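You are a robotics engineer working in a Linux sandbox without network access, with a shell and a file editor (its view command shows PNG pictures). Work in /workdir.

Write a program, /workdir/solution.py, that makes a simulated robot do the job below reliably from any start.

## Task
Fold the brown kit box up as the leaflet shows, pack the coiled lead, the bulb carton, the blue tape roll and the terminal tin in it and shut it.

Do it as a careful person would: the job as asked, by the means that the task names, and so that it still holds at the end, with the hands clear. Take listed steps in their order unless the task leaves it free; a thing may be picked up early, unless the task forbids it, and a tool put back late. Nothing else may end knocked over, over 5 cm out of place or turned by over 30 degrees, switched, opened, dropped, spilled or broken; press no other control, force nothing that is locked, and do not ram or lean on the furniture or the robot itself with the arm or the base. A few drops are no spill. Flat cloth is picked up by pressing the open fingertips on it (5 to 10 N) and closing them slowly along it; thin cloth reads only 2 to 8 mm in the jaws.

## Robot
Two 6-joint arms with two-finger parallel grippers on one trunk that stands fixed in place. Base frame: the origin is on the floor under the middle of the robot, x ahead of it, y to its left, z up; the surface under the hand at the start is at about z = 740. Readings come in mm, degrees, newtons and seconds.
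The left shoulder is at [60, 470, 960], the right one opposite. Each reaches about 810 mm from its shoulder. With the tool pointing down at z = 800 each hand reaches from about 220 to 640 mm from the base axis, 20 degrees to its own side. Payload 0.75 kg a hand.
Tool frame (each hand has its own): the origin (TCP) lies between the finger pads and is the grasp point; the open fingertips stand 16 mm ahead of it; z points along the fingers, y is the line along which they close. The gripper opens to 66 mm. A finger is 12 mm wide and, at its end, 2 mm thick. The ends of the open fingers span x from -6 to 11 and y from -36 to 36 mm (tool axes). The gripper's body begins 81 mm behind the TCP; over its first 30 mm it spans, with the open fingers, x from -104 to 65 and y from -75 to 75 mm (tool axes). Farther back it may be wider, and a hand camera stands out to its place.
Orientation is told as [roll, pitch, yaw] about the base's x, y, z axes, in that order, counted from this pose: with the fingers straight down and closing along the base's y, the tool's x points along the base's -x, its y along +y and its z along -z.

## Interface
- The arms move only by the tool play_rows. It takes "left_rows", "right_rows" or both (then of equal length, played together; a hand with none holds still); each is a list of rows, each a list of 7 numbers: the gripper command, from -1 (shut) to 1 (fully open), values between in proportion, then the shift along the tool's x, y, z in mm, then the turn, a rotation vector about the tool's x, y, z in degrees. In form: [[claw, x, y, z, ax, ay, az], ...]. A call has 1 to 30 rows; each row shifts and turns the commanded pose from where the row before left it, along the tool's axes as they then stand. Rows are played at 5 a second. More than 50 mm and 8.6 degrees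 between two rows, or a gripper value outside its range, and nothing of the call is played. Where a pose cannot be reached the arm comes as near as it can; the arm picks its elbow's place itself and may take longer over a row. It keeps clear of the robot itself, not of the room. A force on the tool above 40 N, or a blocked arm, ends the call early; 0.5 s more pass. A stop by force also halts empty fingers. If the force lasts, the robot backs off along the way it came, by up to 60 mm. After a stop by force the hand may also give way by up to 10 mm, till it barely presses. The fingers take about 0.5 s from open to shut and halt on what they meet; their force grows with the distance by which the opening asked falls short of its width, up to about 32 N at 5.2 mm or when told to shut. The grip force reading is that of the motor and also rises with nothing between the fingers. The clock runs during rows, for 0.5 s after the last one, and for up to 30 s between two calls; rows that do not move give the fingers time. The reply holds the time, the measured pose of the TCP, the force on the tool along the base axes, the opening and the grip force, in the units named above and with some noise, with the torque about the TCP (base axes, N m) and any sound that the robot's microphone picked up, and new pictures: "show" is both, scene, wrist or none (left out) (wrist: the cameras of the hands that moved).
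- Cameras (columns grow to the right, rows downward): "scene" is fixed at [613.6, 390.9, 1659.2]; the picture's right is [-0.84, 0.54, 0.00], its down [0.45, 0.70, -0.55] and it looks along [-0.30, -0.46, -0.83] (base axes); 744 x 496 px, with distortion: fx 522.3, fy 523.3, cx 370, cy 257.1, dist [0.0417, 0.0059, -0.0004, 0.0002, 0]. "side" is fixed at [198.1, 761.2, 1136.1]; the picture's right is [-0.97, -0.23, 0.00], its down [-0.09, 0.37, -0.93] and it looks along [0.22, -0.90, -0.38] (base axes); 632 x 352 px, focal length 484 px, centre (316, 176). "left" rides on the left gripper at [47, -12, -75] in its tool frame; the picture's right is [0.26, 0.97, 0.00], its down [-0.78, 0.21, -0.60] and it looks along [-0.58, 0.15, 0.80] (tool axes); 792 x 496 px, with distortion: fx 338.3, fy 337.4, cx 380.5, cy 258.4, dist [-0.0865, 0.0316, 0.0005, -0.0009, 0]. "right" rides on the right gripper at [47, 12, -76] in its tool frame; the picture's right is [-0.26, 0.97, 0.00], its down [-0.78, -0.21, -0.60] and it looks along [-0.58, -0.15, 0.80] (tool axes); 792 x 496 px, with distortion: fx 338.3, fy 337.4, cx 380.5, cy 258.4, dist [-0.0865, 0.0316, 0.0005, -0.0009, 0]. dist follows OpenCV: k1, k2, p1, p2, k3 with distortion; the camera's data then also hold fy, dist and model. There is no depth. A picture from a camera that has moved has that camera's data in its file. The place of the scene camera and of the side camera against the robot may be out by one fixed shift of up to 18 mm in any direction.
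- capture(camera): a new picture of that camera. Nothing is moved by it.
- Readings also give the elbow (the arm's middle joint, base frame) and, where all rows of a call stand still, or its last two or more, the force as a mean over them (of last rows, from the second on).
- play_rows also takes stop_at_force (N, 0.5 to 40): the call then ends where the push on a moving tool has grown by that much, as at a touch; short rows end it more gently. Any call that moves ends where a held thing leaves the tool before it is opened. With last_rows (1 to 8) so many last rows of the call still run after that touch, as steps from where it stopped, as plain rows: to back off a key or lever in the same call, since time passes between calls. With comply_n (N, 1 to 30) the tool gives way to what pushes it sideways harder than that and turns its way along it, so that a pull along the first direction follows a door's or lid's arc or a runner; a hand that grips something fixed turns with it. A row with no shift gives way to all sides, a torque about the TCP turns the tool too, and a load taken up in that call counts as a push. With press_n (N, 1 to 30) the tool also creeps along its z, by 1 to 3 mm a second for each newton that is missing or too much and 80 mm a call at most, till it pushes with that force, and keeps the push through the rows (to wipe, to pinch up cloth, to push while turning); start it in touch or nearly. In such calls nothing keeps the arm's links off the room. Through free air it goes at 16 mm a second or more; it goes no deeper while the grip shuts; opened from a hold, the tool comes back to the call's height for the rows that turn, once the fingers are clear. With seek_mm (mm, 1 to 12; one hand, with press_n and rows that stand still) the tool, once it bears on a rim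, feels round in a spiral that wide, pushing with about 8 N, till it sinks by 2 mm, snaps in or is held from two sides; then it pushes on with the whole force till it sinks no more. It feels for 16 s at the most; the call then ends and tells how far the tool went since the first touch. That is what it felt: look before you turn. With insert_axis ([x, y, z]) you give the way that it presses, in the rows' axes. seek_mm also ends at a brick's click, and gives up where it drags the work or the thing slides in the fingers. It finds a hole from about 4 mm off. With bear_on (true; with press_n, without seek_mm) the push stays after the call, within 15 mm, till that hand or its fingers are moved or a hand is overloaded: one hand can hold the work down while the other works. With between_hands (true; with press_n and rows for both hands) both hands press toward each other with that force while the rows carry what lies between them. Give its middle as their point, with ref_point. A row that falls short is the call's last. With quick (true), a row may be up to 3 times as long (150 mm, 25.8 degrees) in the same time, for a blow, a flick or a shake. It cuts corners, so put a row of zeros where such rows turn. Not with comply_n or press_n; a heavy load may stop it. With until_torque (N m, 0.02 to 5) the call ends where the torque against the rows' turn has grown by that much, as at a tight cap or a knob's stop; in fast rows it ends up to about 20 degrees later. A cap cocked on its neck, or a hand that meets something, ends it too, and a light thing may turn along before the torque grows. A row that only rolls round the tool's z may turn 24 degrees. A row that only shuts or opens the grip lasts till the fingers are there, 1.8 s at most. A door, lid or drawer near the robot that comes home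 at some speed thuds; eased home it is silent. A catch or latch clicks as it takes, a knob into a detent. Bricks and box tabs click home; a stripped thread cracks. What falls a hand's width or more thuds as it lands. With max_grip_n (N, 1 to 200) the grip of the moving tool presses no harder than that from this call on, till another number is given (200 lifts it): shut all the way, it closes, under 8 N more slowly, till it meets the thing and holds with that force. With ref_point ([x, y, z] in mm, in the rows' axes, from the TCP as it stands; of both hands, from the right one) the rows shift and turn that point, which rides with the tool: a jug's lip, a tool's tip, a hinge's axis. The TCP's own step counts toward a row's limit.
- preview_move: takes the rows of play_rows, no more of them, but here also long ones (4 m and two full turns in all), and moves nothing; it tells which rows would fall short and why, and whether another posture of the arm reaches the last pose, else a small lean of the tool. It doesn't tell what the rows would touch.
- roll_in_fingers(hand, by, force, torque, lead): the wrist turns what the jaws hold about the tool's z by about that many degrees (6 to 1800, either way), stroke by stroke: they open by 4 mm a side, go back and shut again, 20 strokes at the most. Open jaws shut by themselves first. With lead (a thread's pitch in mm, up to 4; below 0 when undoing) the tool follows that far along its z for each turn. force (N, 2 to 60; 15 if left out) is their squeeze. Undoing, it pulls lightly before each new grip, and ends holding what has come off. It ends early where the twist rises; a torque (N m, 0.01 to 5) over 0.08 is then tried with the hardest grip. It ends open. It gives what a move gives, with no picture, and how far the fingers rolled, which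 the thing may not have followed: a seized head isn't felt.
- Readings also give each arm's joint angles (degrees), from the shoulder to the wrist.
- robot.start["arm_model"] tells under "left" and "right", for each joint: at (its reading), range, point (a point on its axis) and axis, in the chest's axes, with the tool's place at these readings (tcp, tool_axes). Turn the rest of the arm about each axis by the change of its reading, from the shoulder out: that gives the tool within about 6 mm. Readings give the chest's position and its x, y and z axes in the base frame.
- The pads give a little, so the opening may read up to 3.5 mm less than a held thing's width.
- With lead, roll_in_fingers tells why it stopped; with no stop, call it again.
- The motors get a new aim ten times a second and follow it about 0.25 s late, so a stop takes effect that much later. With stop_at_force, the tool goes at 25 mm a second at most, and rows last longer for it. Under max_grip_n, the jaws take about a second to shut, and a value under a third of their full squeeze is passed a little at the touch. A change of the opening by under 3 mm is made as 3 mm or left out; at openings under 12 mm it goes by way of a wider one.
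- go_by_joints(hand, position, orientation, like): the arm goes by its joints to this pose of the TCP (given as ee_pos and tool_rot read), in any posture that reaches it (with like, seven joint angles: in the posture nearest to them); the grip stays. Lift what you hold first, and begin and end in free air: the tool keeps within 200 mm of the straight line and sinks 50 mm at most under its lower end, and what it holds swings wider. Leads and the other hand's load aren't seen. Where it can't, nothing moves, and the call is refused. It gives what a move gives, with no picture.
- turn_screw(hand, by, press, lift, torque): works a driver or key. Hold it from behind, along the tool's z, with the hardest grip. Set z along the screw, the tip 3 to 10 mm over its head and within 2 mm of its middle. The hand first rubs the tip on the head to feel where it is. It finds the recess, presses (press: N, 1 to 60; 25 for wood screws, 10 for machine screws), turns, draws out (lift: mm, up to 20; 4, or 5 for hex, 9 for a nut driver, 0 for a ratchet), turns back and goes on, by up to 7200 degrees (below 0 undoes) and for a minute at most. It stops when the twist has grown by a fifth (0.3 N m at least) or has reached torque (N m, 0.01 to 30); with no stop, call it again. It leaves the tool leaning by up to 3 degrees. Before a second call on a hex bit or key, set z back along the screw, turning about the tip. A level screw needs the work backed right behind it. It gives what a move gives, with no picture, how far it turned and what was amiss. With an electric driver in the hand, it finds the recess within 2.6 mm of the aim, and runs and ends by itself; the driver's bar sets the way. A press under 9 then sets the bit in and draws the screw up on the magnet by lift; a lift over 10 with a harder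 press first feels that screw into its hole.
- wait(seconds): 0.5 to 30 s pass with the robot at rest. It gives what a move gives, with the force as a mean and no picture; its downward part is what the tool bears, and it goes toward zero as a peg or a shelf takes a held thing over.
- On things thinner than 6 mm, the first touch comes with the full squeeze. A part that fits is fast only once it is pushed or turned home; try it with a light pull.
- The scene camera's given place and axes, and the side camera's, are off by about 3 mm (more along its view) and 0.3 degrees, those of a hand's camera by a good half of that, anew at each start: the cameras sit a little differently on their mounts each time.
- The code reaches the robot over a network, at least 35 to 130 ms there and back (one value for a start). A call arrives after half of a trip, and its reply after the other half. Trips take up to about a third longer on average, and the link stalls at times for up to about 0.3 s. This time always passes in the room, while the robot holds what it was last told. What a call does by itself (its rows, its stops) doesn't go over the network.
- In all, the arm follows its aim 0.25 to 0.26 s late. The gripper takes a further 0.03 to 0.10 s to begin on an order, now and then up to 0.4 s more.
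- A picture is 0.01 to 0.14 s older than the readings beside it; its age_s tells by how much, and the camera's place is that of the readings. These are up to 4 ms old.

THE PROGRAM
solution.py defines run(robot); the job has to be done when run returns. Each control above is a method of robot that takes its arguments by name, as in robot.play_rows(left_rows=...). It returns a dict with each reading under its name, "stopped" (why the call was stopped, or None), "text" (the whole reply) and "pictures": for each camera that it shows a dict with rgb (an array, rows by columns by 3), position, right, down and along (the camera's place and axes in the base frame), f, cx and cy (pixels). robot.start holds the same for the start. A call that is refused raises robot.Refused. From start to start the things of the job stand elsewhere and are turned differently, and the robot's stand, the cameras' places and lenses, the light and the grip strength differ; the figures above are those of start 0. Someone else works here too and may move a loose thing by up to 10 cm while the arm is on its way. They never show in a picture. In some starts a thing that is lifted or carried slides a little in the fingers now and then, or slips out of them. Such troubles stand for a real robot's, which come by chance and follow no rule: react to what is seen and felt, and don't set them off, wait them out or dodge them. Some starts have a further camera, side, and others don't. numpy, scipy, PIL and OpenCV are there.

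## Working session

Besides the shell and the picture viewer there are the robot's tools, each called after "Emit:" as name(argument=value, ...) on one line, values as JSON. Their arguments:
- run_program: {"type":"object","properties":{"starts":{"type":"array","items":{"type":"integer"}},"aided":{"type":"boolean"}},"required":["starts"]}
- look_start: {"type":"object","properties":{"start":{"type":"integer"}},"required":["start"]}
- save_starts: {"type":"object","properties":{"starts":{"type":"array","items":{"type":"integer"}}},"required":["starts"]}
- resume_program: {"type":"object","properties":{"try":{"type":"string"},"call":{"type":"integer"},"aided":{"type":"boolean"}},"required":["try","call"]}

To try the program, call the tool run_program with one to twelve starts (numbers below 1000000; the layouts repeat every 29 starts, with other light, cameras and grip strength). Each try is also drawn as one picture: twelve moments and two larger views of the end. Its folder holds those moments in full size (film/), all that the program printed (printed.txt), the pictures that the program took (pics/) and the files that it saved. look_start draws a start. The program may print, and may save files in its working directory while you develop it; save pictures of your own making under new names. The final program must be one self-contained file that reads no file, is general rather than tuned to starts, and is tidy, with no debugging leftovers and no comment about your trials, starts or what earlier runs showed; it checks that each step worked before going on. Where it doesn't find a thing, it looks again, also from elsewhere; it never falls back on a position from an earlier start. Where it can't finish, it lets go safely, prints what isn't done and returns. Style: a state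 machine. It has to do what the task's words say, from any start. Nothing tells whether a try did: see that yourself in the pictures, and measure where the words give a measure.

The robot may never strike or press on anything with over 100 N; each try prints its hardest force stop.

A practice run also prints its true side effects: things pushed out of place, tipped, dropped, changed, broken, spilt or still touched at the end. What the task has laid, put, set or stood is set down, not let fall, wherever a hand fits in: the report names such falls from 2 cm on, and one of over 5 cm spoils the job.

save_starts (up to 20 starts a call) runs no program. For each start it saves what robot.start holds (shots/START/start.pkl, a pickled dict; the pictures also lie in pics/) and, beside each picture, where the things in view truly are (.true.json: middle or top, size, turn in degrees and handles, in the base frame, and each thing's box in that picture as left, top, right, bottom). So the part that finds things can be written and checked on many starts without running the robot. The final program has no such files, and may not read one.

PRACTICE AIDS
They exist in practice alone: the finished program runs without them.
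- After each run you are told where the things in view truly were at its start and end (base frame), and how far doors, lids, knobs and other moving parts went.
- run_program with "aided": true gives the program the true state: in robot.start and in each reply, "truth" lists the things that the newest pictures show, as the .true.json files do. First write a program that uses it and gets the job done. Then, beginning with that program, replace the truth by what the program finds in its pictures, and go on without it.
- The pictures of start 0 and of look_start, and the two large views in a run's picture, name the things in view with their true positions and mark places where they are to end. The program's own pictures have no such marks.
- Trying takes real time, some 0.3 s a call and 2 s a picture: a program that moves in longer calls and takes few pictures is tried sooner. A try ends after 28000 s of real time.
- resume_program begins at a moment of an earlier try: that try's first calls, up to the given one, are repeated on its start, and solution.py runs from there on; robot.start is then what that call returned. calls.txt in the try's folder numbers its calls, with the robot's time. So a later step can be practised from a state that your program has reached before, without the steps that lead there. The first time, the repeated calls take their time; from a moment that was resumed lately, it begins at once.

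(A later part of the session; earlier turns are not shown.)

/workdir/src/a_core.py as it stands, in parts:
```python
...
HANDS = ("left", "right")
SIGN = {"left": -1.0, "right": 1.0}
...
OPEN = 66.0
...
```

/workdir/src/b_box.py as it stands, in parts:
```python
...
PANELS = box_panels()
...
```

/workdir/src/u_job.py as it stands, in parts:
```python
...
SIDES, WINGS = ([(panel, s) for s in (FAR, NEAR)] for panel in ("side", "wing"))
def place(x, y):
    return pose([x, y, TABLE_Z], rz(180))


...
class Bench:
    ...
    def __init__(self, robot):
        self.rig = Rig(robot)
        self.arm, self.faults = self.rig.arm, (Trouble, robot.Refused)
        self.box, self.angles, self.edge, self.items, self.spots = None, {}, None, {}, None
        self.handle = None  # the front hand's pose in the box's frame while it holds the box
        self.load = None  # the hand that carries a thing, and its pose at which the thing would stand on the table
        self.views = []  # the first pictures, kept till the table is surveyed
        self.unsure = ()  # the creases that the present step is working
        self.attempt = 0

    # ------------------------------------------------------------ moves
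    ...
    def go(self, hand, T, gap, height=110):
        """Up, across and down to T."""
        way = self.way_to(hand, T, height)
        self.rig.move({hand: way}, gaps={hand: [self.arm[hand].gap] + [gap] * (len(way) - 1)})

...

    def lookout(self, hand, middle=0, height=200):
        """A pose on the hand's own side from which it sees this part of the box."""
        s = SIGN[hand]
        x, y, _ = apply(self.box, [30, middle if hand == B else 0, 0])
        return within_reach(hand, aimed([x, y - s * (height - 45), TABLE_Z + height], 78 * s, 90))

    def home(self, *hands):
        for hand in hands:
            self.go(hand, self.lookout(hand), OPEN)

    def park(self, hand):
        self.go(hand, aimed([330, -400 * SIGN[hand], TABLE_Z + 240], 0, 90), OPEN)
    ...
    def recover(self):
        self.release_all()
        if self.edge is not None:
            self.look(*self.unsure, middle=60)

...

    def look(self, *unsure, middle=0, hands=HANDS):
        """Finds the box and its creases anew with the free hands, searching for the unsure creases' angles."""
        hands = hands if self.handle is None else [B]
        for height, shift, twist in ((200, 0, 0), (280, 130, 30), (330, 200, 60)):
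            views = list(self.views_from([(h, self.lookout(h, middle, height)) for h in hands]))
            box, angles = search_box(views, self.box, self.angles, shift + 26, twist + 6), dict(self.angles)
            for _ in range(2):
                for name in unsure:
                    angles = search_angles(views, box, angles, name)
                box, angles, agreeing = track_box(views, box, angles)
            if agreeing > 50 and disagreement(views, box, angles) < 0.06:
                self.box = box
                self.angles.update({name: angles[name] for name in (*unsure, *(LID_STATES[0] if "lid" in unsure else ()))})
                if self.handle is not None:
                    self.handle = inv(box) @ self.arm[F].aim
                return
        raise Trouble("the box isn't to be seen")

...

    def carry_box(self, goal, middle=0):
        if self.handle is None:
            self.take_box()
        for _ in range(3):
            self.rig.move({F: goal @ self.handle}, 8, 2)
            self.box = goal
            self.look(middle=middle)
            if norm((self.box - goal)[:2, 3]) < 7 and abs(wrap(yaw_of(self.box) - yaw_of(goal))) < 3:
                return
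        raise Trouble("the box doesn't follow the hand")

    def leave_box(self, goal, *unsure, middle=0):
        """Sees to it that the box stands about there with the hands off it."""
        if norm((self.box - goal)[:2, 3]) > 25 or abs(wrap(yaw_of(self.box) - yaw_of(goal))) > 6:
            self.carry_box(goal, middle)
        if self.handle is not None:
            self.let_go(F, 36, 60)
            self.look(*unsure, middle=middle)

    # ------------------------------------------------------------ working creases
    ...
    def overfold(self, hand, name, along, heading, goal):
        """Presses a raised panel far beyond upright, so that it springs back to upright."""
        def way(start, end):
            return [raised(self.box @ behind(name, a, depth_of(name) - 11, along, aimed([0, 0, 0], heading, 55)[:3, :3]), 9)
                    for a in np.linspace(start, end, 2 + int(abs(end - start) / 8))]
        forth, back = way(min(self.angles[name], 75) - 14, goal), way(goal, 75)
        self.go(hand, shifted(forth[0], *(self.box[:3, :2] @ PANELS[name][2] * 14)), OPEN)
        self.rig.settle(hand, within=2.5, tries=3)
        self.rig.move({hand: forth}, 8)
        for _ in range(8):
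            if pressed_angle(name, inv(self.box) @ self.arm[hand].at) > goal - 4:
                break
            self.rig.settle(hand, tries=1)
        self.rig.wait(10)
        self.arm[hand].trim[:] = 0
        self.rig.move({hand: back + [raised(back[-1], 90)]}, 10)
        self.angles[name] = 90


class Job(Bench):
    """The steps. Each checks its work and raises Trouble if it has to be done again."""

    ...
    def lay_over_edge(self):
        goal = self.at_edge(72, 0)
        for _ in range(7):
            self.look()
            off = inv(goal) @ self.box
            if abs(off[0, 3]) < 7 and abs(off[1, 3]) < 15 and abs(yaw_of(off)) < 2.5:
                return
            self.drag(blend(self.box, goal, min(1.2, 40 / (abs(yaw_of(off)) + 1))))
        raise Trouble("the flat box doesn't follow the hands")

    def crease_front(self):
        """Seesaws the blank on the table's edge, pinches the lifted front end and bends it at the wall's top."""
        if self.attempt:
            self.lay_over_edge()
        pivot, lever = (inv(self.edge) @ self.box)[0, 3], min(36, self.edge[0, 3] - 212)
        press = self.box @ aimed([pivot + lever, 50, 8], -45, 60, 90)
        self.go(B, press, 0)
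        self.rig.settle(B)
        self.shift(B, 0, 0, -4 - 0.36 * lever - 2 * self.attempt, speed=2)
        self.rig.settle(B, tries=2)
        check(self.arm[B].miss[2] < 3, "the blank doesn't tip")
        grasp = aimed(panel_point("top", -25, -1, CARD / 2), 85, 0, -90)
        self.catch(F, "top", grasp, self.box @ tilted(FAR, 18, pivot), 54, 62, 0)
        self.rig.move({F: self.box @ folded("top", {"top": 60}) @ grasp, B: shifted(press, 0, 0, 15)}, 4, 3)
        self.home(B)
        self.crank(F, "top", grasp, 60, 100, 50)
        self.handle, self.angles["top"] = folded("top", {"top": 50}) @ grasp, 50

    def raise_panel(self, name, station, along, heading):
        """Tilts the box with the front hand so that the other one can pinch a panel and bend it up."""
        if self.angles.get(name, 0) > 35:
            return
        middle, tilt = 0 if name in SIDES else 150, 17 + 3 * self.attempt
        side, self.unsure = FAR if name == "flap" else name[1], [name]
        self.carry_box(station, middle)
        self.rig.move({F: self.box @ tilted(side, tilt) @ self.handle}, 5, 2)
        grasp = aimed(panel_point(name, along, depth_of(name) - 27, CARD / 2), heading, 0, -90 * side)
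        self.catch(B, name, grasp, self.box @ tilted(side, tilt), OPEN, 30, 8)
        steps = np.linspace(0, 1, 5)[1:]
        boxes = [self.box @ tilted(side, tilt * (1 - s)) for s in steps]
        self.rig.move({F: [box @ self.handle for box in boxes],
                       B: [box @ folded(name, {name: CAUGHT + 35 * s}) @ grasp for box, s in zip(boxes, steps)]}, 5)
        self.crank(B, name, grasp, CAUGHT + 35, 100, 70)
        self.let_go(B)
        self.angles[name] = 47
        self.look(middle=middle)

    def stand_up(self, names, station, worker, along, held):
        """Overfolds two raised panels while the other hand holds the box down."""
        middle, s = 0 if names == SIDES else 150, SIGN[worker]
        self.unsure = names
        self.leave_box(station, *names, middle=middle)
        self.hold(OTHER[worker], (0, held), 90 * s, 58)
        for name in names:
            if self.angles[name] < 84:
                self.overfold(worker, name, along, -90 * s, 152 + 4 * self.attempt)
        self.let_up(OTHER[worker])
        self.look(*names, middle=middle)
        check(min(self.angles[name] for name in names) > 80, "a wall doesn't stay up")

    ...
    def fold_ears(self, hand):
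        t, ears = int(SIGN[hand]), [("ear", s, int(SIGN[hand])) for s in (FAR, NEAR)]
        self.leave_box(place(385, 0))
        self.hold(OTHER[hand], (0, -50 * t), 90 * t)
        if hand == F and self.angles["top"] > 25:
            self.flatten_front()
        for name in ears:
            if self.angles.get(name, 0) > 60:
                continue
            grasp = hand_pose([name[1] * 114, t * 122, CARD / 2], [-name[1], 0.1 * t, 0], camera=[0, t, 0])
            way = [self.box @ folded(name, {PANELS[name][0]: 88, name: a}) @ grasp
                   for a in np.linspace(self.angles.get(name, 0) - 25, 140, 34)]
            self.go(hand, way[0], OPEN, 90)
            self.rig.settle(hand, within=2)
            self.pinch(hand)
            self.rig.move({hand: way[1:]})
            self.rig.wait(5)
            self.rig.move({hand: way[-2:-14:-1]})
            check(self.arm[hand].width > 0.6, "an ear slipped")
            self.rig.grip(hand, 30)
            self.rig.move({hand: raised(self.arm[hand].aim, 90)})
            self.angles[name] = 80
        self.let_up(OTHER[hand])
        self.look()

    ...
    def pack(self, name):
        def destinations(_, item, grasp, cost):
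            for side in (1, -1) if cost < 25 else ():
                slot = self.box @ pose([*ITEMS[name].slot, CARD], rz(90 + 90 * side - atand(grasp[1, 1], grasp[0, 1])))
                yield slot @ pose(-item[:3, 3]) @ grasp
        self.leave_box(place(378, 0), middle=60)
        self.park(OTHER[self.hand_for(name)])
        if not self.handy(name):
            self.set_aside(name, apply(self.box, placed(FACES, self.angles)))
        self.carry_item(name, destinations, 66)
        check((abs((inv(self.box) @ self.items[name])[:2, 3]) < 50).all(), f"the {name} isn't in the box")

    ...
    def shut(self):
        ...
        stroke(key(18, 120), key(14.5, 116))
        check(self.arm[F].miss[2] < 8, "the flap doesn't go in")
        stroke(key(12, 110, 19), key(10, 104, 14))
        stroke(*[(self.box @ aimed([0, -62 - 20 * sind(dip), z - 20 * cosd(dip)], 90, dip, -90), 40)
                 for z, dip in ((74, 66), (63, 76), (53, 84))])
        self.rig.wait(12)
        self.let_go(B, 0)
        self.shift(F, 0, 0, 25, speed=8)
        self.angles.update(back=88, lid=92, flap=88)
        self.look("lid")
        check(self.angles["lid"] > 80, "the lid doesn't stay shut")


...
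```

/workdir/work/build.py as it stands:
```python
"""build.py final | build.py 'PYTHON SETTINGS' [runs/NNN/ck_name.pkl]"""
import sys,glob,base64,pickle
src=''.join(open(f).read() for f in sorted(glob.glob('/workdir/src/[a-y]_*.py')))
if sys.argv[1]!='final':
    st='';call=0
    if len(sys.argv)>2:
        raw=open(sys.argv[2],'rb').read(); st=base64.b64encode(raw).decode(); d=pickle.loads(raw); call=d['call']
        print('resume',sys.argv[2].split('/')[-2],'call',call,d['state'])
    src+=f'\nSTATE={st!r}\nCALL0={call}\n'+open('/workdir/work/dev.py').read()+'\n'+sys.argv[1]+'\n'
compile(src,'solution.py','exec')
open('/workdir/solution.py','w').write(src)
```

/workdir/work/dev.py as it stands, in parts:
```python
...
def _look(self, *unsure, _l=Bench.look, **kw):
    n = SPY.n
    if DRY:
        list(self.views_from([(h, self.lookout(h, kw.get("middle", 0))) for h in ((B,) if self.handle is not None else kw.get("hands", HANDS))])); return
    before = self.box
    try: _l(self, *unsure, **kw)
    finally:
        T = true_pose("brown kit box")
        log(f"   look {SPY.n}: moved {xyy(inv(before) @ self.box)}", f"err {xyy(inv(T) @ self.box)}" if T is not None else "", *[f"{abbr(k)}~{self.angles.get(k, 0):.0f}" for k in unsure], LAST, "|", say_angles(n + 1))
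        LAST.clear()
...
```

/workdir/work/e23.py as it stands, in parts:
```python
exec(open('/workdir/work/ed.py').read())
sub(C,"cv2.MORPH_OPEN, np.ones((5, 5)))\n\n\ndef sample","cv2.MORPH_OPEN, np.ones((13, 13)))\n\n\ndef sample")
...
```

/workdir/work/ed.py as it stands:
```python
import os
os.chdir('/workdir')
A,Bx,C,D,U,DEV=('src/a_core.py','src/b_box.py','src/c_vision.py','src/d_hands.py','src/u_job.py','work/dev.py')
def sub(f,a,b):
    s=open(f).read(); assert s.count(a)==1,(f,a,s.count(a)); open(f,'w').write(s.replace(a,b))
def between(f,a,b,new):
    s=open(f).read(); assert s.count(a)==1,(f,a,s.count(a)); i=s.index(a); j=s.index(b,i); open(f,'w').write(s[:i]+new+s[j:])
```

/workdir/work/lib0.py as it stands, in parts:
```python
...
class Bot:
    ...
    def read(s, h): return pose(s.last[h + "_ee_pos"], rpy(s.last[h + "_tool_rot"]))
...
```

```bash
cd /workdir; for s in 0 3 8; do grep -A3 "^\[08" runs/050_start$s/dev.txt | cut -c1-220; done; cat runs/050_start0/dev.txt | cut -c1-200 | head -70
```

```text
[08 @166 326s] stand the sides up
   look 169: moved [-5.2 -3.2  1.2] err [-2.2 -0.1  0.2] ['139/0.009'] | Sf=46 Sn=46 top=47
   look 175: moved [-0.8  0.3 -0.1] err [-3.   0.2  0.1] Sf~50 Sn~46 ['308/0.011'] | Sf=46? Sn=46? top=43
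   look 204: moved [-2.3 -0.5  0.1] err [-3.3  0.7 -0.9] Sf~92 Sn~87 ['219/0.033'] | Sf=92 Sn=89 EfF=-26 EnF=-16 EfB=-26 EnB=-16 top=42
[08 @220 385s] stand the sides up
   look 223: moved [-4.6 -0.9  0.8] err [-1.6  0.2 -0.2] ['132/0.008'] | Sf=47 Sn=46 top=49
   look 229: moved [-0.5  0.3 -0. ] err [-2.1  0.5 -0.2] Sf~49 Sn~46 ['310/0.010'] | Sf=47? Sn=46? top=42
   look 259: moved [-2.3 -0.5  0.7] err [-2.3  0.  -0.5] Sf~95 Sn~91 ['211/0.032'] | Sf=94 Sn=91 EfF=-34 EnF=-26 EfB=-36 EnB=-26 top=42
[08 @183 345s] stand the sides up
   look 186: moved [-4.8 -2.3  1.1] err [-3.6  4.9 -0.9] ['133/0.008'] | Sf=47 Sn=46 top=49
   look 192: moved [-0.4 -0.1 -0.1] err [-4.   4.8 -1. ] Sf~49 Sn~46 ['312/0.010'] | Sf=47? Sn=46? top=48
   look 222: moved [-3.4 -2.9  0.1] err [-4.3  3.8 -0.8] Sf~89 Sn~86 ['222/0.024'] | Sf=88 Sn=88 EfF=-13 EnF=-14 EfB=-13 EnB=-14 top=47
[00 @0 0s] find the flat box
[01 @4 9s] calibrate the arms
   cal 6 [-2.4 -0.6  0. ] [ 1.4  1.  -0.8 -3.5 -0.8 -1. ] [-0.1 -0.3  0.3 -0.6 -0.6 -2.4]
[02 @26 74s] survey the table
   edge [246.5   0.   -0.2] lead [ -2.3 -10. ] carton [ 4.8 -1.5] roll [ 3.5 -1.8] tin [-0.8 -0.8] 1091
[03 @34 95s] make room
   item bulb carton [397.8 292.5] true [393. 294.] -> [439.5 380.4] true [434. 382.]
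   item blue tape roll [534.5 170.2] true [531. 172.] -> [581.3 319.7] true [577. 322.]
   item coiled lead [423.7 154. ] true [426. 164.] -> [349.2 409.3] true [345. 411.]
[04 @86 170s] lay the blank over the table's edge
   look 90: moved [-0.4 -0.4  0. ] err [-2.8 -1.   0.1] ['290/0.014'] | 
   look 105: moved [-36.9   7.6 -10.6] err [-3.1  0.1 -0.7] ['277/0.012'] | 
   look 118: moved [-6.5 -5.  -2.9] err [-2.4  0.5 -0. ] ['241/0.011'] | 
[05 @118 231s] get hold of the blank
[06 @136 267s] raise the far side
   look 139: moved [-0.9  4.4 -0.7] err [-2.3  0.7  0.1] ['112/0.009'] | top=46 inner=4
   look 149: moved [-2.1 -1.9  0.3] err [-2.5  0.9 -0.6] ['113/0.009'] | Sf=47 top=47
[07 @149 293s] raise the near side
   look 152: moved [ 9.   5.2 -1.1] err [-2.   0.1 -0.1] ['136/0.010'] | Sf=47 top=47
   look 155: moved [ 1.5  0.8 -0.3] err [-2.5  0.8 -0.3] ['136/0.010'] | Sf=47 top=47
   look 166: moved [-3.7 -2.6  0.7] err [-3.2  0.3 -0.6] ['139/0.007'] | Sf=46 Sn=46 top=47
[08 @166 326s] stand the sides up
   look 169: moved [-5.2 -3.2  1.2] err [-2.2 -0.1  0.2] ['139/0.009'] | Sf=46 Sn=46 top=47
   look 175: moved [-0.8  0.3 -0.1] err [-3.   0.2  0.1] Sf~50 Sn~46 ['308/0.011'] | Sf=46? Sn=46? top=43
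   look 204: moved [-2.3 -0.5  0.1] err [-3.3  0.7 -0.9] Sf~92 Sn~87 ['219/0.033'] | Sf=92 Sn=89 EfF=-26 EnF=-16 EfB=-26 EnB=-16 top=42
[09 @204 410s] fold the front ears in
   look 238: moved [-0.3 -2.9  0.8] err [-2.5  0.8 -0.1] ['277/0.018'] | Sf=86 Sn=88 EfF=79 EnF=80 EfB=-26 EnB=-16 top=17
[10 @238 492s] fold the back ears in
   look 266: moved [-1.3  2.5 -0.3] err [-2.9  0.3 -0.4] ['336/0.009'] | Sf=88 Sn=88 EfF=79 EnF=80 EfB=79 EnB=79 top=17
[11 @266 561s] roll the front wall in
   TEXT 293 heard: click, click
[12 @295 626s] latch the front wall
   look 302: moved [-0.5 -1.5  0.4] err [-2.3  1.7  0. ] ['332/0.013'] | Sf=89 Sn=89 EfF=90 EnF=90 EfB=79 EnB=79 front=90 top=84 inner=95
[13 @302 643s] raise the far wing
   look 316: moved [ 0.3 -1.3 -0.2] err [-2.6  1.  -0.5] ['181/0.009'] | Sf=89 Sn=89 EfF=90 EnF=90 EfB=79 EnB=79 front=90 top=85 inner=96
   look 331: moved [-0.9  0.3  0.2] err [-2.4  1.3 -0.3] ['181/0.008'] | Sf=89 Sn=89 EfF=90 EnF=90 EfB=79 EnB=79 front=90 top=85 inner=96 Wf=47?
[14 @331 692s] raise the near wing
   look 334: moved [2.9 1.6 0. ] err [-2.1  1.6  0. ] ['227/0.010'] | Sf=89 Sn=89 EfF=90 EnF=90 EfB=79 EnB=79 front=90 top=85 inner=96 Wf=47?
   look 345: moved [-1.9 -1.2  0.6] err [-3.   1.4 -0.4] ['224/0.008'] | Sf=89 Sn=89 EfF=90 EnF=90 EfB=79 EnB=79 front=90 top=85 inner=96 Wf=47? Wn=47?
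[15 @345 724s] raise the flap
   look 348: moved [-0.5 -0.8 -0.3] err [-2.5  1.2 -0.3] ['213/0.008'] | Sf=89 Sn=89 EfF=90 EnF=90 EfB=79 EnB=79 front=90 top=85 inner=96 Wf=47? Wn=47?
   look 361: moved [ 0.4 -0.1  0.2] err [-2.1  0.2 -0.1] ['220/0.008'] | Sf=89 Sn=89 EfF=90 EnF=90 EfB=79 EnB=79 front=90 top=85 inner=96 flap=47? Wf=47? Wn=47?
[16 @361 758s] stand the wings up
   look 367: moved [-0.5  1.2 -0.1] err [-2.5  1.4 -0.2] Wf~48 Wn~47 ['440/0.012'] | Sf=89? Sn=89 EfF=90 EnF=90 EfB=79? EnB=79? front=90 top=85 inner=94 flap=47 Wf=47 Wn=47
   look 395: moved [-2.5  1.4 -1. ] err [-3.   1.7 -0.2] Wf~92 Wn~91 ['446/0.013'] | Sf=89? Sn=89 EfF=90 EnF=90 EfB=79? EnB=79 front=90 top=85 inner=94 flap=47 Wf=92 Wn=90
[17 @395 838s] pack the coiled lead
   look 408: moved [-0.1 -2.   0.1] err [-2.1  0.   0.1] ['164/0.009'] | Sf=89 Sn=89 EfF=90 EnF=90 EfB=79 EnB=79 front=90 top=85 inner=95 flap=47? Wf=92? Wn=90?
   look 414: moved [-0.4  1.  -0.1] err [-2.5  1.   0. ] ['387/0.013'] | Sf=89? Sn=89? EfF=90 EnF=90 EfB=79? EnB=79 front=90 top=85 inner=94 flap=47 Wf=92 Wn=90
   item coiled lead [349.2 409.3] true [345. 411.] -> [410.5  28.6] true [407.  30.]
[18 @436 901s] pack the bulb carton
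   item bulb carton [439.5 380.4] true [434. 382.] -> [341.  27.] true [337.  30.]
[19 @455 933s] pack the blue tape roll
   item blue tape roll [581.3 319.7] true [577. 322.] -> [410.8 -37.5] true [408. -36.]
[20 @485 973s] pack the terminal tin
   item terminal tin [ 426.2 -489.8] true [ 427. -489.] -> [345.3 -37.7] true [343. -36.]
[21 @502 1005s] shut the box
   look 507: moved [ 0.1  0.2 -0. ] err [-2.3  1.2 -0. ] flap~49 ['374/0.023'] | Sf=89 Sn=89 EfF=90 EnF=90 EfB=79 EnB=79 front=90 top=85 inner=94 flap=47 Wf=92 Wn=90
   look 564: moved [ 0.  0. -0.] err [-6.1 13.3 -1. ] lid~92 ['277/0.140', '438/0.152', '416/0.154'] | Sf=89 Sn=89 EfF=90 EnF=90 EfB=90 EnB=90 front=90 top=80 inner=99 back=88 lid=91 flap=88 Wf=91 Wn=
   TROUBLE 564 the box isn't to be seen ['shut', '_look']
   look 578: moved [ 0.  0. -0.] err [-6.1 13.3 -1. ] back~88 lid~92 flap~88 ['416/0.134', '483/0.144', '566/0.151'] | Sf=89? Sn=89 EfF=90 EnF=90 EfB=90 EnB=90 front=90 top=80 inner=99 back=88 lid=91 
   TROUBLE in recover 578 the box isn't to be seen
   look 592: moved [ 0.  0. -0.] err [-6.1 13.3 -1. ] back~88 lid~92 flap~88 ['408/0.136', '474/0.148', '437/0.152'] | Sf=89? Sn=89 EfF=90 EnF=90 EfB=90 EnB=90 front=90 top=80 inner=99 back=88 lid=91 
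   TROUBLE in recover 592 the box isn't to be seen
   look 606: moved [ 0.  0. -0.] err [-6.1 13.3 -1. ] back~88 lid~92 flap~88 ['402/0.135', '480/0.144', '547/0.152'] | Sf=89? Sn=89 EfF=90 EnF=90 EfB=90 EnB=90 front=90 top=80 inner=99 back=88 lid=91 
   TROUBLE in recover 606 the box isn't to be seen
   look 620: moved [ 0.  0. -0.] err [-6.1 13.3 -1. ] back~88 lid~92 flap~88 ['399/0.134', '482/0.140', '565/0.154'] | Sf=89? Sn=89 EfF=90 EnF=90 EfB=90 EnB=90 front=90 top=80 inner=99 back=88 lid=91 
   TROUBLE in recover 620 the box isn't to be seen
END 622 1244s Sf=89? Sn=89? EfF=90 EnF=90 EfB=90? EnB=90 front=90 top=80 inner=99 back=88 lid=91 flap=88 Wf=91? Wn=90 lead [-31.5 -27.5] carton [ 38.5 -28.7] roll [-31.3  40.6] tin [32.7 40.4]
```

```bash
cd /workdir; cat > work/e24.py <<'E'
exec(open('/workdir/work/ed.py').read())
sub(U,"""        self.unsure = ()  # the creases that the present step is working
""","""        self.unsure = ()  # the creases that the present step is working
        self.middle = 0  # the place along the box that the back hand looks at
""")
sub(U,'''    def lookout(self, hand, middle=0, height=200):
        """A pose on the hand's own side from which it sees this part of the box."""''','''    def lookout(self, hand, height=200):
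        """A pose on the hand's own side from which it sees the box."""''')
sub(U,"[30, middle if hand == B else 0, 0]","[30, self.middle if hand == B else 0, 0]")
sub(U,"""    def home(self, *hands):
        for hand in hands:
            self.go(hand, self.lookout(hand), OPEN)

""","")
sub(U,"        self.home(B)\n","        self.go(B, self.lookout(B), OPEN)\n")
sub(U,"self.look(*self.unsure, middle=60)","self.look(*self.unsure)")
sub(U,"def look(self, *unsure, middle=0, hands=HANDS):","def look(self, *unsure, hands=HANDS):")
sub(U,"self.lookout(h, middle, height)","self.lookout(h, height)")
sub(U,"def carry_box(self, goal, middle=0):","def carry_box(self, goal):")
sub(U,"""            self.look(middle=middle)
            if norm""","""            self.look()
            if norm""")
sub(U,"def leave_box(self, goal, *unsure, middle=0):","def leave_box(self, goal, *unsure):")
sub(U,"""            self.carry_box(goal, middle)
""","""            self.carry_box(goal)
""")
sub(U,"""            self.look(*unsure, middle=middle)
""","""            self.look(*unsure)
""")
sub(U,"        middle, tilt = 0 if name in SIDES else 150, 17","        self.middle, tilt = 0 if name in SIDES else 150, 17")
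sub(U,"self.carry_box(station, middle)","self.carry_box(station)")
sub(U,"""        self.angles[name] = 47
        self.look(middle=middle)""","""        self.angles[name] = 47
        self.look()""")
sub(U,"""        middle, s = 0 if names == SIDES else 150, SIGN[worker]
        self.unsure = names
        self.leave_box(station, *names, middle=middle)""","""        s, self.unsure = SIGN[worker], names
        self.leave_box(station, *names)""")
sub(U,"""        self.look(*names, middle=middle)
""","""        self.look(*names)
""")
sub(U,"""        self.leave_box(place(378, 0), middle=60)
        self.park""","""        self.middle = 60
        self.leave_box(place(378, 0))
        self.park""")
sub(U,"""        self.leave_box(place(378, 0), middle=60)
        self.look("flap", middle=150)
""","""        self.middle = 150
        self.leave_box(place(378, 0))
        self.look("flap")
""")
sub(U,"""        self.angles.update(back=88, lid=92, flap=88)
""","""        self.middle = 60
        self.angles.update(back=88, lid=92, flap=88)
""")
sub(U,"""        self.angles[name] = 90


""","""        self.angles[name] = 90
        self.angles.update({ear: -24 for ear, (parent, *_) in PANELS.items() if parent == name})  # the table has bent them back


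""")
sub(U,"np.linspace(self.angles.get(name, 0) - 25, 140, 34)","np.linspace(self.angles[name], 140, 34)")
sub(U,"""            if self.angles.get(name, 0) > 60:
                continue
            grasp = hand""","""            if self.angles[name] > 60:
                continue
            grasp = hand""")
sub(DEV,'self.lookout(h, kw.get("middle", 0))','self.lookout(h)')
E
python3 work/e24.py; grep -n "middle" src/u_job.py; CLEAR=0 python3 work/dry.py 5 19 18; ls work/old | head -30; ls runs/00[1-4]*/ | head -40
```

```text
39:        self.middle = 0  # the place along the box that the back hand looks at
59:        x, y, _ = apply(self.box, [30, self.middle if hand == B else 0, 0])
392:        self.middle, tilt = 0 if name in SIDES else 150, 17 + 3 * self.attempt
519:        self.middle = 60
532:        self.middle = 150
601:        self.middle = 60
start 5
END 359 1010s  lead [ 140.  -228.6] carton [-108.  -287.9] roll [-187.9 -178.3] tin [ 77.3 442.4]
start 19
END 362 1014s  lead [ 41.7 427.5] carton [-116.2  321.1] roll [ 97.7 590.2] tin [ -12.8 -272. ]
start 18
END 361 1008s  lead [-120.8  467.1] carton [  7.7 420.8] roll [-236.9  354.5] tin [ 193.  -311.7]
a_core.py
b_box.py
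c_vision.py
d_hands.py
t_task.py
u_job.py
runs/003_start5/:
calls.txt
film
film.png
log.pkl
pics
printed.txt
solution.py

runs/004_start10/:
calls.txt
film
film.png
log.pkl
pics
printed.txt
solution.py

runs/004_start12/:
calls.txt
film
film.png
log.pkl
pics
printed.txt
solution.py

runs/004_start5/:
calls.txt
film
film.png
log.pkl
pics
printed.txt
solution.py
```

```bash
cd /workdir; python3 work/build.py 'SNAP={"shut"}'
```

```text
(no output)
```

Emit:
run_program(starts=[61,66,77,76,85,59,67,83,60,62,64,65], aided=true)

```text
start 61: the program ran to its end; ended at 1306 s after 644 calls; force stops 0; side effects: kit box flap is still touched; picture: runs/052_start61/film.png
truly, at the start (base frame, mm): brown kit box middle [457.0, -152.0, 741.0], turned 161.0 degrees; coiled lead middle [378.0, 222.0, 750.0], turned 139.0 degrees; brown kit box inside top [457.0, -154.0, 742.0], turned 161.0 degrees; bulb carton middle [564.0, 109.0, 754.0], turned 42.0 degrees; blue tape roll middle [566.0, 266.0, 749.0], turned 18.0 degrees; terminal tin middle [413.0, -578.0, 750.0], turned 66.0 degrees; brown kit box right side middle [350.0, -116.0, 741.0], turned to -0.0 degrees (shut 90.0, open 0.0); brown kit box right back ear middle [315.0, -221.0, 741.0], turned to 0.0 degrees (shut 90.0, open 0.0); brown kit box back wall middle [421.0, -258.0, 741.0], turned to -0.0 degrees (shut 90.0, open 0.0); brown kit box right front ear middle [387.0, -10.0, 741.0], turned to -0.0 degrees (shut 90.0, open 0.0); brown kit box front wall middle [493.0, -46.0, 741.0], turned to -0.0 degrees (shut 90.0, open 0.0); brown kit box right lid wing middle [287.0, -330.0, 741.0], turned to 0.0 degrees (shut 90.0, open 0.0); brown kit box lid middle [386.0, -360.0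, 741.0], turned to 0.0 degrees (shut 90.0, open 0.0); brown kit box left side middle [564.0, -189.0, 741.0], turned to -0.0 degrees (shut 90.0, open 0.0); brown kit box left back ear middle [527.0, -294.0, 741.0], turned to 0.0 degrees (shut 90.0, open 0.0); brown kit box wall top middle [503.0, -19.0, 741.0], turned to -0.0 degrees (shut 90.0, open 0.0)
truly, at the end (base frame, mm): brown kit box middle [380.0, 191.0, 741.0], turned 179.0 degrees; coiled lead middle [413.0, 213.0, 753.0], turned 88.0 degrees; brown kit box inside top [380.0, 189.0, 742.0], turned 179.0 degrees; bulb carton middle [343.0, 217.0, 756.0], turned -91.0 degrees; blue tape roll middle [410.0, 153.0, 752.0], turned 129.0 degrees; terminal tin middle [349.0, 150.0, 753.0], turned -12.0 degrees; brown kit box lid flap middle [376.0, -17.0, 922.0], turned to 50.9 degrees (shut 90.0, open 0.0); brown kit box lid middle [377.0, 16.0, 831.0], turned to 38.6 degrees (shut 90.0, open 0.0); brown kit box right lid wing middle [295.0, 34.0, 845.0], turned to 90.1 degrees (shut 90.0, open 0.0); brown kit box left lid wing middle [458.0, 30.0, 845.0], turned to 93.5 degrees (shut 90.0, open 0.0); brown kit box right back ear middle [320.0, 105.0, 768.0], turned to 81.4 degrees (shut 90.0, open 0.0); brown kit box back wall middle [378.0, 81.0, 751.0], turned to 21.6 degrees (shut 90.0, open 0.0); brown kit box left back ear middle [437.0, 103.0, 768.0], turned to 81.9 degrees (shut 90.0, open 0.0); brown kit box right side middle [294.0, 192.0, 768.0], turned to 88.9 degrees (shut 90.0, open 0.0); brown kit box left side middle [467.0, 189.0, 768.0], turned to 88.9 degrees (shut 90.0, open 0.0); brown kit box wall top middle [382.0, 274.0, 794.0], turned to 83.4 degrees (shut 90.0, open 0.0)
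truly, parts that move: brown kit box right side turns from 90 (shut) to 0 (open) degrees: -0 at the start, -8.6 to 148.4 on the way, 88.9 at the end; brown kit box right back ear turns from 90 (shut) to 0 (open) degrees: 0 at the start, -28.5 to 138.4 on the way, 81.4 at the end; brown kit box back wall turns from 90 (shut) to 0 (open) degrees: -0 at the start, -0.6 to 51.5 on the way, 21.6 at the end; brown kit box right front ear turns from 90 (shut) to 0 (open) degrees: -0 at the start, -28.6 to 140.5 on the way, 89.8 at the end; brown kit box front wall turns from 90 (shut) to 0 (open) degrees: -0 at the start, -0.8 to 90.6 on the way, 89.5 at the end; brown kit box right lid wing turns from 90 (shut) to 0 (open) degrees: 0 at the start, 0 to 151.8 on the way, 90.1 at the end; brown kit box lid turns from 90 (shut) to 0 (open) degrees: 0 at the start, -0.2 to 65.5 on the way, 38.6 at the end; brown kit box left side turns from 90 (shut) to 0 (open) degrees: -0 at the start, -0 to 159 on the way, 88.9 at the end
make room: the coiled lead has been moved
pack the terminal tin: stopped in row 5 (right hand): the held thing left the tool; the commanded pose is now the measured one
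shut the box: the lid doesn't stay shut
shut the box: a hand fell short
shut the box: a hand fell short
shut the box: a hand fell short
shut the box: a hand fell short
Not done: shut the box

start 66: the program ran to its end; ended at 1137 s after 567 calls; force stops 0; side effects: none; picture: runs/052_start66/film.png
truly, at the start (base frame, mm): brown kit box middle [402.0, -36.0, 741.0], turned 166.0 degrees; coiled lead middle [288.0, 217.0, 750.0], turned 61.0 degrees; brown kit box inside top [402.0, -37.0, 742.0], turned 166.0 degrees; bulb carton middle [420.0, 303.0, 754.0], turned 98.0 degrees; blue tape roll middle [636.0, 148.0, 749.0], turned 147.0 degrees; terminal tin middle [367.0, -503.0, 750.0], turned -155.0 degrees; brown kit box inner wall middle [445.0, 129.0, 741.0], turned to -0.0 degrees (shut 90.0, open 0.0); brown kit box right front ear middle [322.0, 101.0, 741.0], turned to -0.0 degrees (shut 90.0, open 0.0); brown kit box wall top middle [438.0, 101.0, 741.0], turned to -0.0 degrees (shut 90.0, open 0.0); brown kit box front wall middle [430.0, 73.0, 741.0], turned to -0.0 degrees (shut 90.0, open 0.0); brown kit box right side middle [293.0, -8.0, 741.0], turned to 0.0 degrees (shut 90.0, open 0.0); brown kit box back wall middle [374.0, -144.0, 741.0], turned to -0.0 degrees (shut 90.0, open 0.0); brown kit box left front ear middle [539.0, 44.0, 741.0], turned to -0.0 degrees (shut 90.0, open 0.0); brown kit box right back ear middle [266.0, -116.0, 741.0], turned to 0.0 degrees (shut 90.0, open 0.0); brown kit box lid middle [348.0, -248.0, 741.0], turned to 0.0 degrees (shut 90.0, open 0.0); brown kit box right lid wing middle [247.0, -226.0, 741.0], turned to 0.0 degrees (shut 90.0, open 0.0)
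truly, at the end (base frame, mm): brown kit box middle [377.0, 6.0, 741.0], turned -179.0 degrees; coiled lead middle [407.0, 34.0, 753.0], turned 19.0 degrees; brown kit box inside top [377.0, 5.0, 742.0], turned -179.0 degrees; bulb carton middle [340.0, 35.0, 756.0], turned 91.0 degrees; blue tape roll middle [409.0, -28.0, 752.0], turned -93.0 degrees; terminal tin middle [348.0, -29.0, 753.0], turned 121.0 degrees; brown kit box wall top middle [376.0, 89.0, 794.0], turned to 83.2 degrees (shut 90.0, open 0.0); brown kit box lid flap middle [376.0, 82.0, 772.0], turned to 87.9 degrees (shut 90.0, open 0.0); brown kit box front wall middle [376.0, 92.0, 768.0], turned to 89.5 degrees (shut 90.0, open 0.0); brown kit box right front ear middle [318.0, 88.0, 768.0], turned to 89.6 degrees (shut 90.0, open 0.0); brown kit box inner wall middle [376.0, 86.0, 769.0], turned to 95.9 degrees (shut 90.0, open 0.0); brown kit box left front ear middle [433.0, 90.0, 768.0], turned to 89.6 degrees (shut 90.0, open 0.0); brown kit box lid middle [377.0, 0.0, 794.0], turned to 92.0 degrees (shut 90.0, open 0.0); brown kit box back wall middle [379.0, -80.0, 768.0], turned to 87.9 degrees (shut 90.0, open 0.0); brown kit box right back ear middle [321.0, -78.0, 768.0], turned to 89.5 degrees (shut 90.0, open 0.0); brown kit box right lid wing middle [296.0, 2.0, 773.0], turned to 91.4 degrees (shut 90.0, open 0.0)
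truly, parts that move: brown kit box inner wall turns from 90 (shut) to 0 (open) degrees: -0 at the start, -3.8 to 109.4 on the way, 95.9 at the end; brown kit box right front ear turns from 90 (shut) to 0 (open) degrees: -0 at the start, -46 to 140 on the way, 89.6 at the end; brown kit box wall top turns from 90 (shut) to 0 (open) degrees: -0 at the start, -0.1 to 99.4 on the way, 83.2 at the end; brown kit box front wall turns from 90 (shut) to 0 (open) degrees: -0 at the start, -0.7 to 90.5 on the way, 89.5 at the end; brown kit box right side turns from 90 (shut) to 0 (open) degrees: 0 at the start, -8.9 to 152.3 on the way, 89.2 at the end; brown kit box back wall turns from 90 (shut) to 0 (open) degrees: -0 at the start, -1.2 to 90.5 on the way, 87.9 at the end; brown kit box left front ear turns from 90 (shut) to 0 (open) degrees: -0 at the start, -65.1 to 140.3 on the way, 89.6 at the end; brown kit box right back ear turns from 90 (shut) to 0 (open) degrees: 0 at the start, -46 to 138.7 on the way, 89.5 at the end

start 77: the program ran to its end; ended at 215 s after 109 calls; force stops 0; side effects: none; picture: runs/052_start77/film.png
truly, at the start (base frame, mm): brown kit box middle [397.0, -224.0, 741.0], turned -20.0 degrees; coiled lead middle [504.0, 192.0, 750.0], turned -33.0 degrees; brown kit box inside top [398.0, -223.0, 742.0], turned -20.0 degrees; bulb carton middle [616.0, 38.0, 754.0], turned -150.0 degrees; blue tape roll middle [507.0, 364.0, 749.0], turned 113.0 degrees; terminal tin middle [316.0, -484.0, 750.0], turned 153.0 degrees; brown kit box right side middle [503.0, -263.0, 741.0], turned to -0.0 degrees (shut 90.0, open 0.0); brown kit box front wall middle [359.0, -330.0, 741.0], turned to -0.0 degrees (shut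 90.0, open 0.0); brown kit box right front ear middle [464.0, -368.0, 741.0], turned to -0.0 degrees (shut 90.0, open 0.0); brown kit box wall top middle [349.0, -357.0, 741.0], turned to -0.0 degrees (shut 90.0, open 0.0); brown kit box inner wall middle [339.0, -384.0, 741.0], turned to -0.0 degrees (shut 90.0, open 0.0); brown kit box back wall middle [436.0, -119.0, 741.0], turned to -0.0 degrees (shut 90.0, open 0.0); brown kit box right back ear middle [541.0, -158.0, 741.0], turned to 0.0 degrees (shut 90.0, open 0.0); brown kit box left side middle [291.0, -186.0, 741.0], turned to -0.0 degrees (shut 90.0, open 0.0); brown kit box left front ear middle [253.0, -291.0, 741.0], turned to -0.0 degrees (shut 90.0, open 0.0); brown kit box left lid wing middle [377.0, 20.0, 741.0], turned to 0.0 degrees (shut 90.0, open 0.0)
truly, at the end (base frame, mm): brown kit box middle [397.0, -224.0, 741.0], turned -20.0 degrees; coiled lead middle [430.0, 485.0, 750.0], turned 1.0 degrees; brown kit box inside top [398.0, -223.0, 742.0], turned -20.0 degrees; bulb carton middle [616.0, 38.0, 754.0], turned -150.0 degrees; blue tape roll middle [512.0, 446.0, 749.0], turned 123.0 degrees; terminal tin middle [316.0, -484.0, 750.0], turned 153.0 degrees; brown kit box left lid wing middle [377.0, 20.0, 741.0], turned to 0.0 degrees (shut 90.0, open 0.0); brown kit box left back ear middle [330.0, -81.0, 741.0], turned to 0.0 degrees (shut 90.0, open 0.0); brown kit box lid middle [472.0, -18.0, 741.0], turned to 0.0 degrees (shut 90.0, open 0.0); brown kit box inner wall middle [339.0, -384.0, 741.0], turned to -0.0 degrees (shut 90.0, open 0.0); brown kit box wall top middle [349.0, -357.0, 741.0], turned to -0.0 degrees (shut 90.0, open 0.0); brown kit box back wall middle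 [436.0, -119.0, 741.0], turned to -0.0 degrees (shut 90.0, open 0.0); brown kit box front wall middle [359.0, -330.0, 741.0], turned to -0.0 degrees (shut 90.0, open 0.0); brown kit box left side middle [291.0, -186.0, 741.0], turned to -0.0 degrees (shut 90.0, open 0.0); brown kit box right front ear middle [464.0, -368.0, 741.0], turned to -0.0 degrees (shut 90.0, open 0.0); brown kit box left front ear middle [253.0, -291.0, 741.0], turned to -0.0 degrees (shut 90.0, open 0.0)
truly, parts that move: brown kit box right side turns from 90 (shut) to 0 (open) degrees: -0 at the start, -0 to -0 on the way, -0 at the end; brown kit box front wall turns from 90 (shut) to 0 (open) degrees: -0 at the start, -0 to -0 on the way, -0 at the end; brown kit box right front ear turns from 90 (shut) to 0 (open) degrees: -0 at the start, -0 to -0 on the way, -0 at the end; brown kit box wall top turns from 90 (shut) to 0 (open) degrees: -0 at the start, -0 to -0 on the way, -0 at the end; brown kit box inner wall turns from 90 (shut) to 0 (open) degrees: -0 at the start, -0 to -0 on the way, -0 at the end; brown kit box back wall turns from 90 (shut) to 0 (open) degrees: -0 at the start, -0 to -0 on the way, -0 at the end; brown kit box right back ear turns from 90 (shut) to 0 (open) degrees: 0 at the start, 0 to 0 on the way, 0 at the end; brown kit box left side turns from 90 (shut) to 0 (open) degrees: -0 at the start, -0 to -0 on the way, -0 at the end
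make room: the bulb carton can't be reached
make room: the bulb carton can't be reached
make room: the bulb carton can't be reached
make room: the bulb carton can't be reached
make room: the bulb carton can't be reached
Not done: make room; lay the blank over the table's edge; get hold of the blank; raise the far side; raise the near side; stand the sides up; fold the front ears in; fold the back ears in; roll the front wall in; latch the front wall; raise the far wing; raise the near wing; raise the flap; stand the wings up; pack the coiled lead; pack the bulb carton; pack the blue tape roll; pack the terminal tin; lift the lid; shut the box

start 76: the program crashed; ended at 709 s after 351 calls; force stops 0; side effects: none; picture: runs/052_start76/film.png
truly, at the start (base frame, mm): brown kit box middle [446.0, -155.0, 741.0], turned 12.0 degrees; coiled lead middle [467.0, 327.0, 750.0], turned 56.0 degrees; brown kit box inside top [446.0, -154.0, 742.0], turned 12.0 degrees; bulb carton middle [351.0, 255.0, 754.0], turned -172.0 degrees; blue tape roll middle [604.0, 241.0, 749.0], turned 159.0 degrees; terminal tin middle [322.0, -500.0, 750.0], turned -69.0 degrees; brown kit box left side middle [336.0, -179.0, 741.0], turned to -0.0 degrees (shut 90.0, open 0.0); brown kit box left back ear middle [313.0, -70.0, 741.0], turned to 0.0 degrees (shut 90.0, open 0.0); brown kit box back wall middle [422.0, -46.0, 741.0], turned to -0.0 degrees (shut 90.0, open 0.0); brown kit box left front ear middle [361.0, -289.0, 741.0], turned to -0.0 degrees (shut 90.0, open 0.0); brown kit box lid flap middle [377.0, 160.0, 741.0], turned to 0.0 degrees (shut 90.0, open 0.0); brown kit box left lid wing middle [298.0, 41.0, 741.0], turned to 0.0 degrees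 (shut 90.0, open 0.0); brown kit box lid middle [399.0, 59.0, 741.0], turned to 0.0 degrees (shut 90.0, open 0.0); brown kit box front wall middle [470.0, -265.0, 741.0], turned to -0.0 degrees (shut 90.0, open 0.0); brown kit box right lid wing middle [499.0, 85.0, 741.0], turned to 0.0 degrees (shut 90.0, open 0.0); brown kit box wall top middle [477.0, -293.0, 741.0], turned to -0.0 degrees (shut 90.0, open 0.0)
truly, at the end (base frame, mm): brown kit box middle [387.0, -5.0, 741.0], turned -3.0 degrees; coiled lead middle [519.0, 398.0, 750.0], turned 66.0 degrees; brown kit box inside top [387.0, -4.0, 742.0], turned -3.0 degrees; bulb carton middle [350.0, 458.0, 754.0], turned -138.0 degrees; blue tape roll middle [603.0, 437.0, 749.0], turned 178.0 degrees; terminal tin middle [322.0, -500.0, 750.0], turned -69.0 degrees; brown kit box inner wall middle [381.0, -104.0, 807.0], turned to 22.9 degrees (shut 90.0, open 0.0); brown kit box wall top middle [380.0, -123.0, 785.0], turned to 57.7 degrees (shut 90.0, open 0.0); brown kit box left front ear middle [324.0, -87.0, 768.0], turned to 86.1 degrees (shut 90.0, open 0.0); brown kit box front wall middle [381.0, -107.0, 762.0], turned to 51.4 degrees (shut 90.0, open 0.0); brown kit box left back ear middle [334.0, 85.0, 768.0], turned to 80.3 degrees (shut 90.0, open 0.0); brown kit box right front ear middle [439.0, -92.0, 767.0], turned to 87.9 degrees (shut 90.0, open 0.0); brown kit box right back ear middle [450.0, 78.0, 767.0], turned to 80.5 degrees (shut 90.0, open 0.0); brown kit box back wall middle [394.0, 106.0, 741.0], turned to 0.0 degrees (shut 90.0, open 0.0); brown kit box lid middle [400.0, 214.0, 741.0], turned to -0.0 degrees (shut 90.0, open 0.0); brown kit box left lid wing middle [298.0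, 223.0, 741.0], turned to 0.1 degrees (shut 90.0, open 0.0)
truly, parts that move: brown kit box left side turns from 90 (shut) to 0 (open) degrees: -0 at the start, -8.7 to 147.6 on the way, 88.1 at the end; brown kit box left back ear turns from 90 (shut) to 0 (open) degrees: 0 at the start, -27.7 to 138.4 on the way, 80.3 at the end; brown kit box back wall turns from 90 (shut) to 0 (open) degrees: -0 at the start, -0.6 to 4.9 on the way, 0 at the end; brown kit box left front ear turns from 90 (shut) to 0 (open) degrees: -0 at the start, -27.7 to 141.1 on the way, 86.1 at the end; brown kit box lid flap turns from 90 (shut) to 0 (open) degrees: 0 at the start, 0 to 0.2 on the way, 0.2 at the end; brown kit box left lid wing turns from 90 (shut) to 0 (open) degrees: 0 at the start, 0 to 0.2 on the way, 0.1 at the end; brown kit box lid turns from 90 (shut) to 0 (open) degrees: 0 at the start, -0.2 to 0.1 on the way, -0 at the end; brown kit box front wall turns from 90 (shut) to 0 (open) degrees: -0 at the start, -0.1 to 90.6 on the way, 51.4 at the end
roll the front wall in: stopped in row 3 (right hand): the held thing left the tool; the commanded pose is now the measured one
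Traceback (most recent call last):
  File "solution.py", line 1611, in run
    try: work(job, state); log("END", SPY.n, f"{SPY.t:.0f}s", say_angles(SPY.n - 3), *[f"{n.split()[-1]} {xyy(inv(true_pose('brown kit box')) @ true_pose(n))[:2]}" for n in ITEMS if true_pose(n) is not None])
         ~~~~^^^^^^^^^^^^
  File "solution.py", line 1469, in work
    job.recover()
    ~~~~~~~~~~~^^
  File "solution.py", line 1593, in _rec
    try: _r(self)
         ~~^^^^^^
  File "solution.py", line 935, in recover
    self.look(*self.unsure)
    ~~~~~~~~~^^^^^^^^^^^^^^
  File "solution.py", line 1560, in _look
    try: _l(self, *unsure, **kw)
         ~~^^^^^^^^^^^^^^^^^^^^^
  File "solution.py", line 958, in look
    self.angles.update({name: angles[name] for name in (*unsure, *(LID_STATES[0] if "lid" in unsure else ()))})
                              ~~~~~~^^^^^^
KeyError: 'inner'

start 85: the program ran to its end; ended at 1197 s after 633 calls; force stops 0; side effects: none; picture: runs/052_start85/film.png
truly, at the start (base frame, mm): brown kit box middle [384.0, -104.0, 741.0], turned 8.0 degrees; coiled lead middle [469.0, 347.0, 750.0], turned -74.0 degrees; brown kit box inside top [383.0, -103.0, 742.0], turned 8.0 degrees; bulb carton middle [470.0, 258.0, 754.0], turned 1.0 degrees; blue tape roll middle [638.0, 272.0, 749.0], turned -9.0 degrees; terminal tin middle [344.0, -518.0, 750.0], turned -129.0 degrees; brown kit box left side middle [272.0, -119.0, 741.0], turned to -0.0 degrees (shut 90.0, open 0.0); brown kit box left front ear middle [287.0, -230.0, 741.0], turned to -0.0 degrees (shut 90.0, open 0.0); brown kit box front wall middle [399.0, -215.0, 741.0], turned to -0.0 degrees (shut 90.0, open 0.0); brown kit box wall top middle [403.0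, -244.0, 741.0], turned to -0.0 degrees (shut 90.0, open 0.0); brown kit box left lid wing middle [252.0, 103.0, 741.0], turned to 0.0 degrees (shut 90.0, open 0.0); brown kit box inner wall middle [406.0, -272.0, 741.0], turned to -0.0 degrees (shut 90.0, open 0.0); brown kit box left back ear middle [257.0, -9.0, 741.0], turned to 0.0 degrees (shut 90.0, open 0.0); brown kit box lid middle [354.0, 114.0, 741.0], turned to 0.0 degrees (shut 90.0, open 0.0); brown kit box back wall middle [369.0, 7.0, 741.0], turned to -0.0 degrees (shut 90.0, open 0.0); brown kit box right side middle [495.0, -89.0, 741.0], turned to -0.0 degrees (shut 90.0, open 0.0)
truly, at the end (base frame, mm): brown kit box middle [380.0, -4.0, 741.0], turned 0.0 degrees; coiled lead middle [411.0, -36.0, 753.0], turned 31.0 degrees; bulb carton middle [341.0, -33.0, 756.0], turned 90.0 degrees; blue tape roll middle [410.0, 31.0, 752.0], turned 100.0 degrees; terminal tin middle [347.0, 30.0, 753.0], turned -29.0 degrees; brown kit box wall top middle [380.0, -87.0, 794.0], turned to 82.2 degrees (shut 90.0, open 0.0); brown kit box front wall middle [380.0, -89.0, 768.0], turned to 89.5 degrees (shut 90.0, open 0.0); brown kit box lid flap middle [380.0, -79.0, 771.0], turned to 87.2 degrees (shut 90.0, open 0.0); brown kit box left front ear middle [323.0, -87.0, 768.0], turned to 89.6 degrees (shut 90.0, open 0.0); brown kit box inner wall middle [380.0, -83.0, 769.0], turned to 97.0 degrees (shut 90.0, open 0.0); brown kit box lid middle [380.0, 3.0, 793.0], turned to 92.6 degrees (shut 90.0, open 0.0); brown kit box back wall middle [379.0, 83.0, 768.0], turned to 87.7 degrees (shut 90.0, open 0.0); brown kit box left back ear middle [321.0, 79.0, 768.0], turned to 89.6 degrees (shut 90.0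, open 0.0); brown kit box left lid wing middle [298.0, -1.0, 773.0], turned to 91.6 degrees (shut 90.0, open 0.0); brown kit box right back ear middle [437.0, 80.0, 768.0], turned to 89.6 degrees (shut 90.0, open 0.0); brown kit box left side middle [293.0, -4.0, 768.0], turned to 89.3 degrees (shut 90.0, open 0.0)
truly, parts that move: brown kit box left side turns from 90 (shut) to 0 (open) degrees: -0 at the start, -7.7 to 153.9 on the way, 89.3 at the end; brown kit box left front ear turns from 90 (shut) to 0 (open) degrees: -0 at the start, -51.2 to 139.9 on the way, 89.6 at the end; brown kit box front wall turns from 90 (shut) to 0 (open) degrees: -0 at the start, -0.9 to 90.5 on the way, 89.5 at the end; brown kit box wall top turns from 90 (shut) to 0 (open) degrees: -0 at the start, -0.1 to 98.1 on the way, 82.2 at the end; brown kit box left lid wing turns from 90 (shut) to 0 (open) degrees: 0 at the start, 0 to 154.4 on the way, 91.6 at the end; brown kit box inner wall turns from 90 (shut) to 0 (open) degrees: -0 at the start, -3.8 to 105.1 on the way, 97 at the end; brown kit box left back ear turns from 90 (shut) to 0 (open) degrees: 0 at the start, -51.1 to 140.4 on the way, 89.6 at the end; brown kit box lid turns from 90 (shut) to 0 (open) degrees: 0 at the start, -1.5 to 92.6 on the way, 92.6 at the end

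start 59: the program ran to its end; ended at 1540 s after 856 calls; force stops 0; side effects: none; picture: runs/052_start59/film.png
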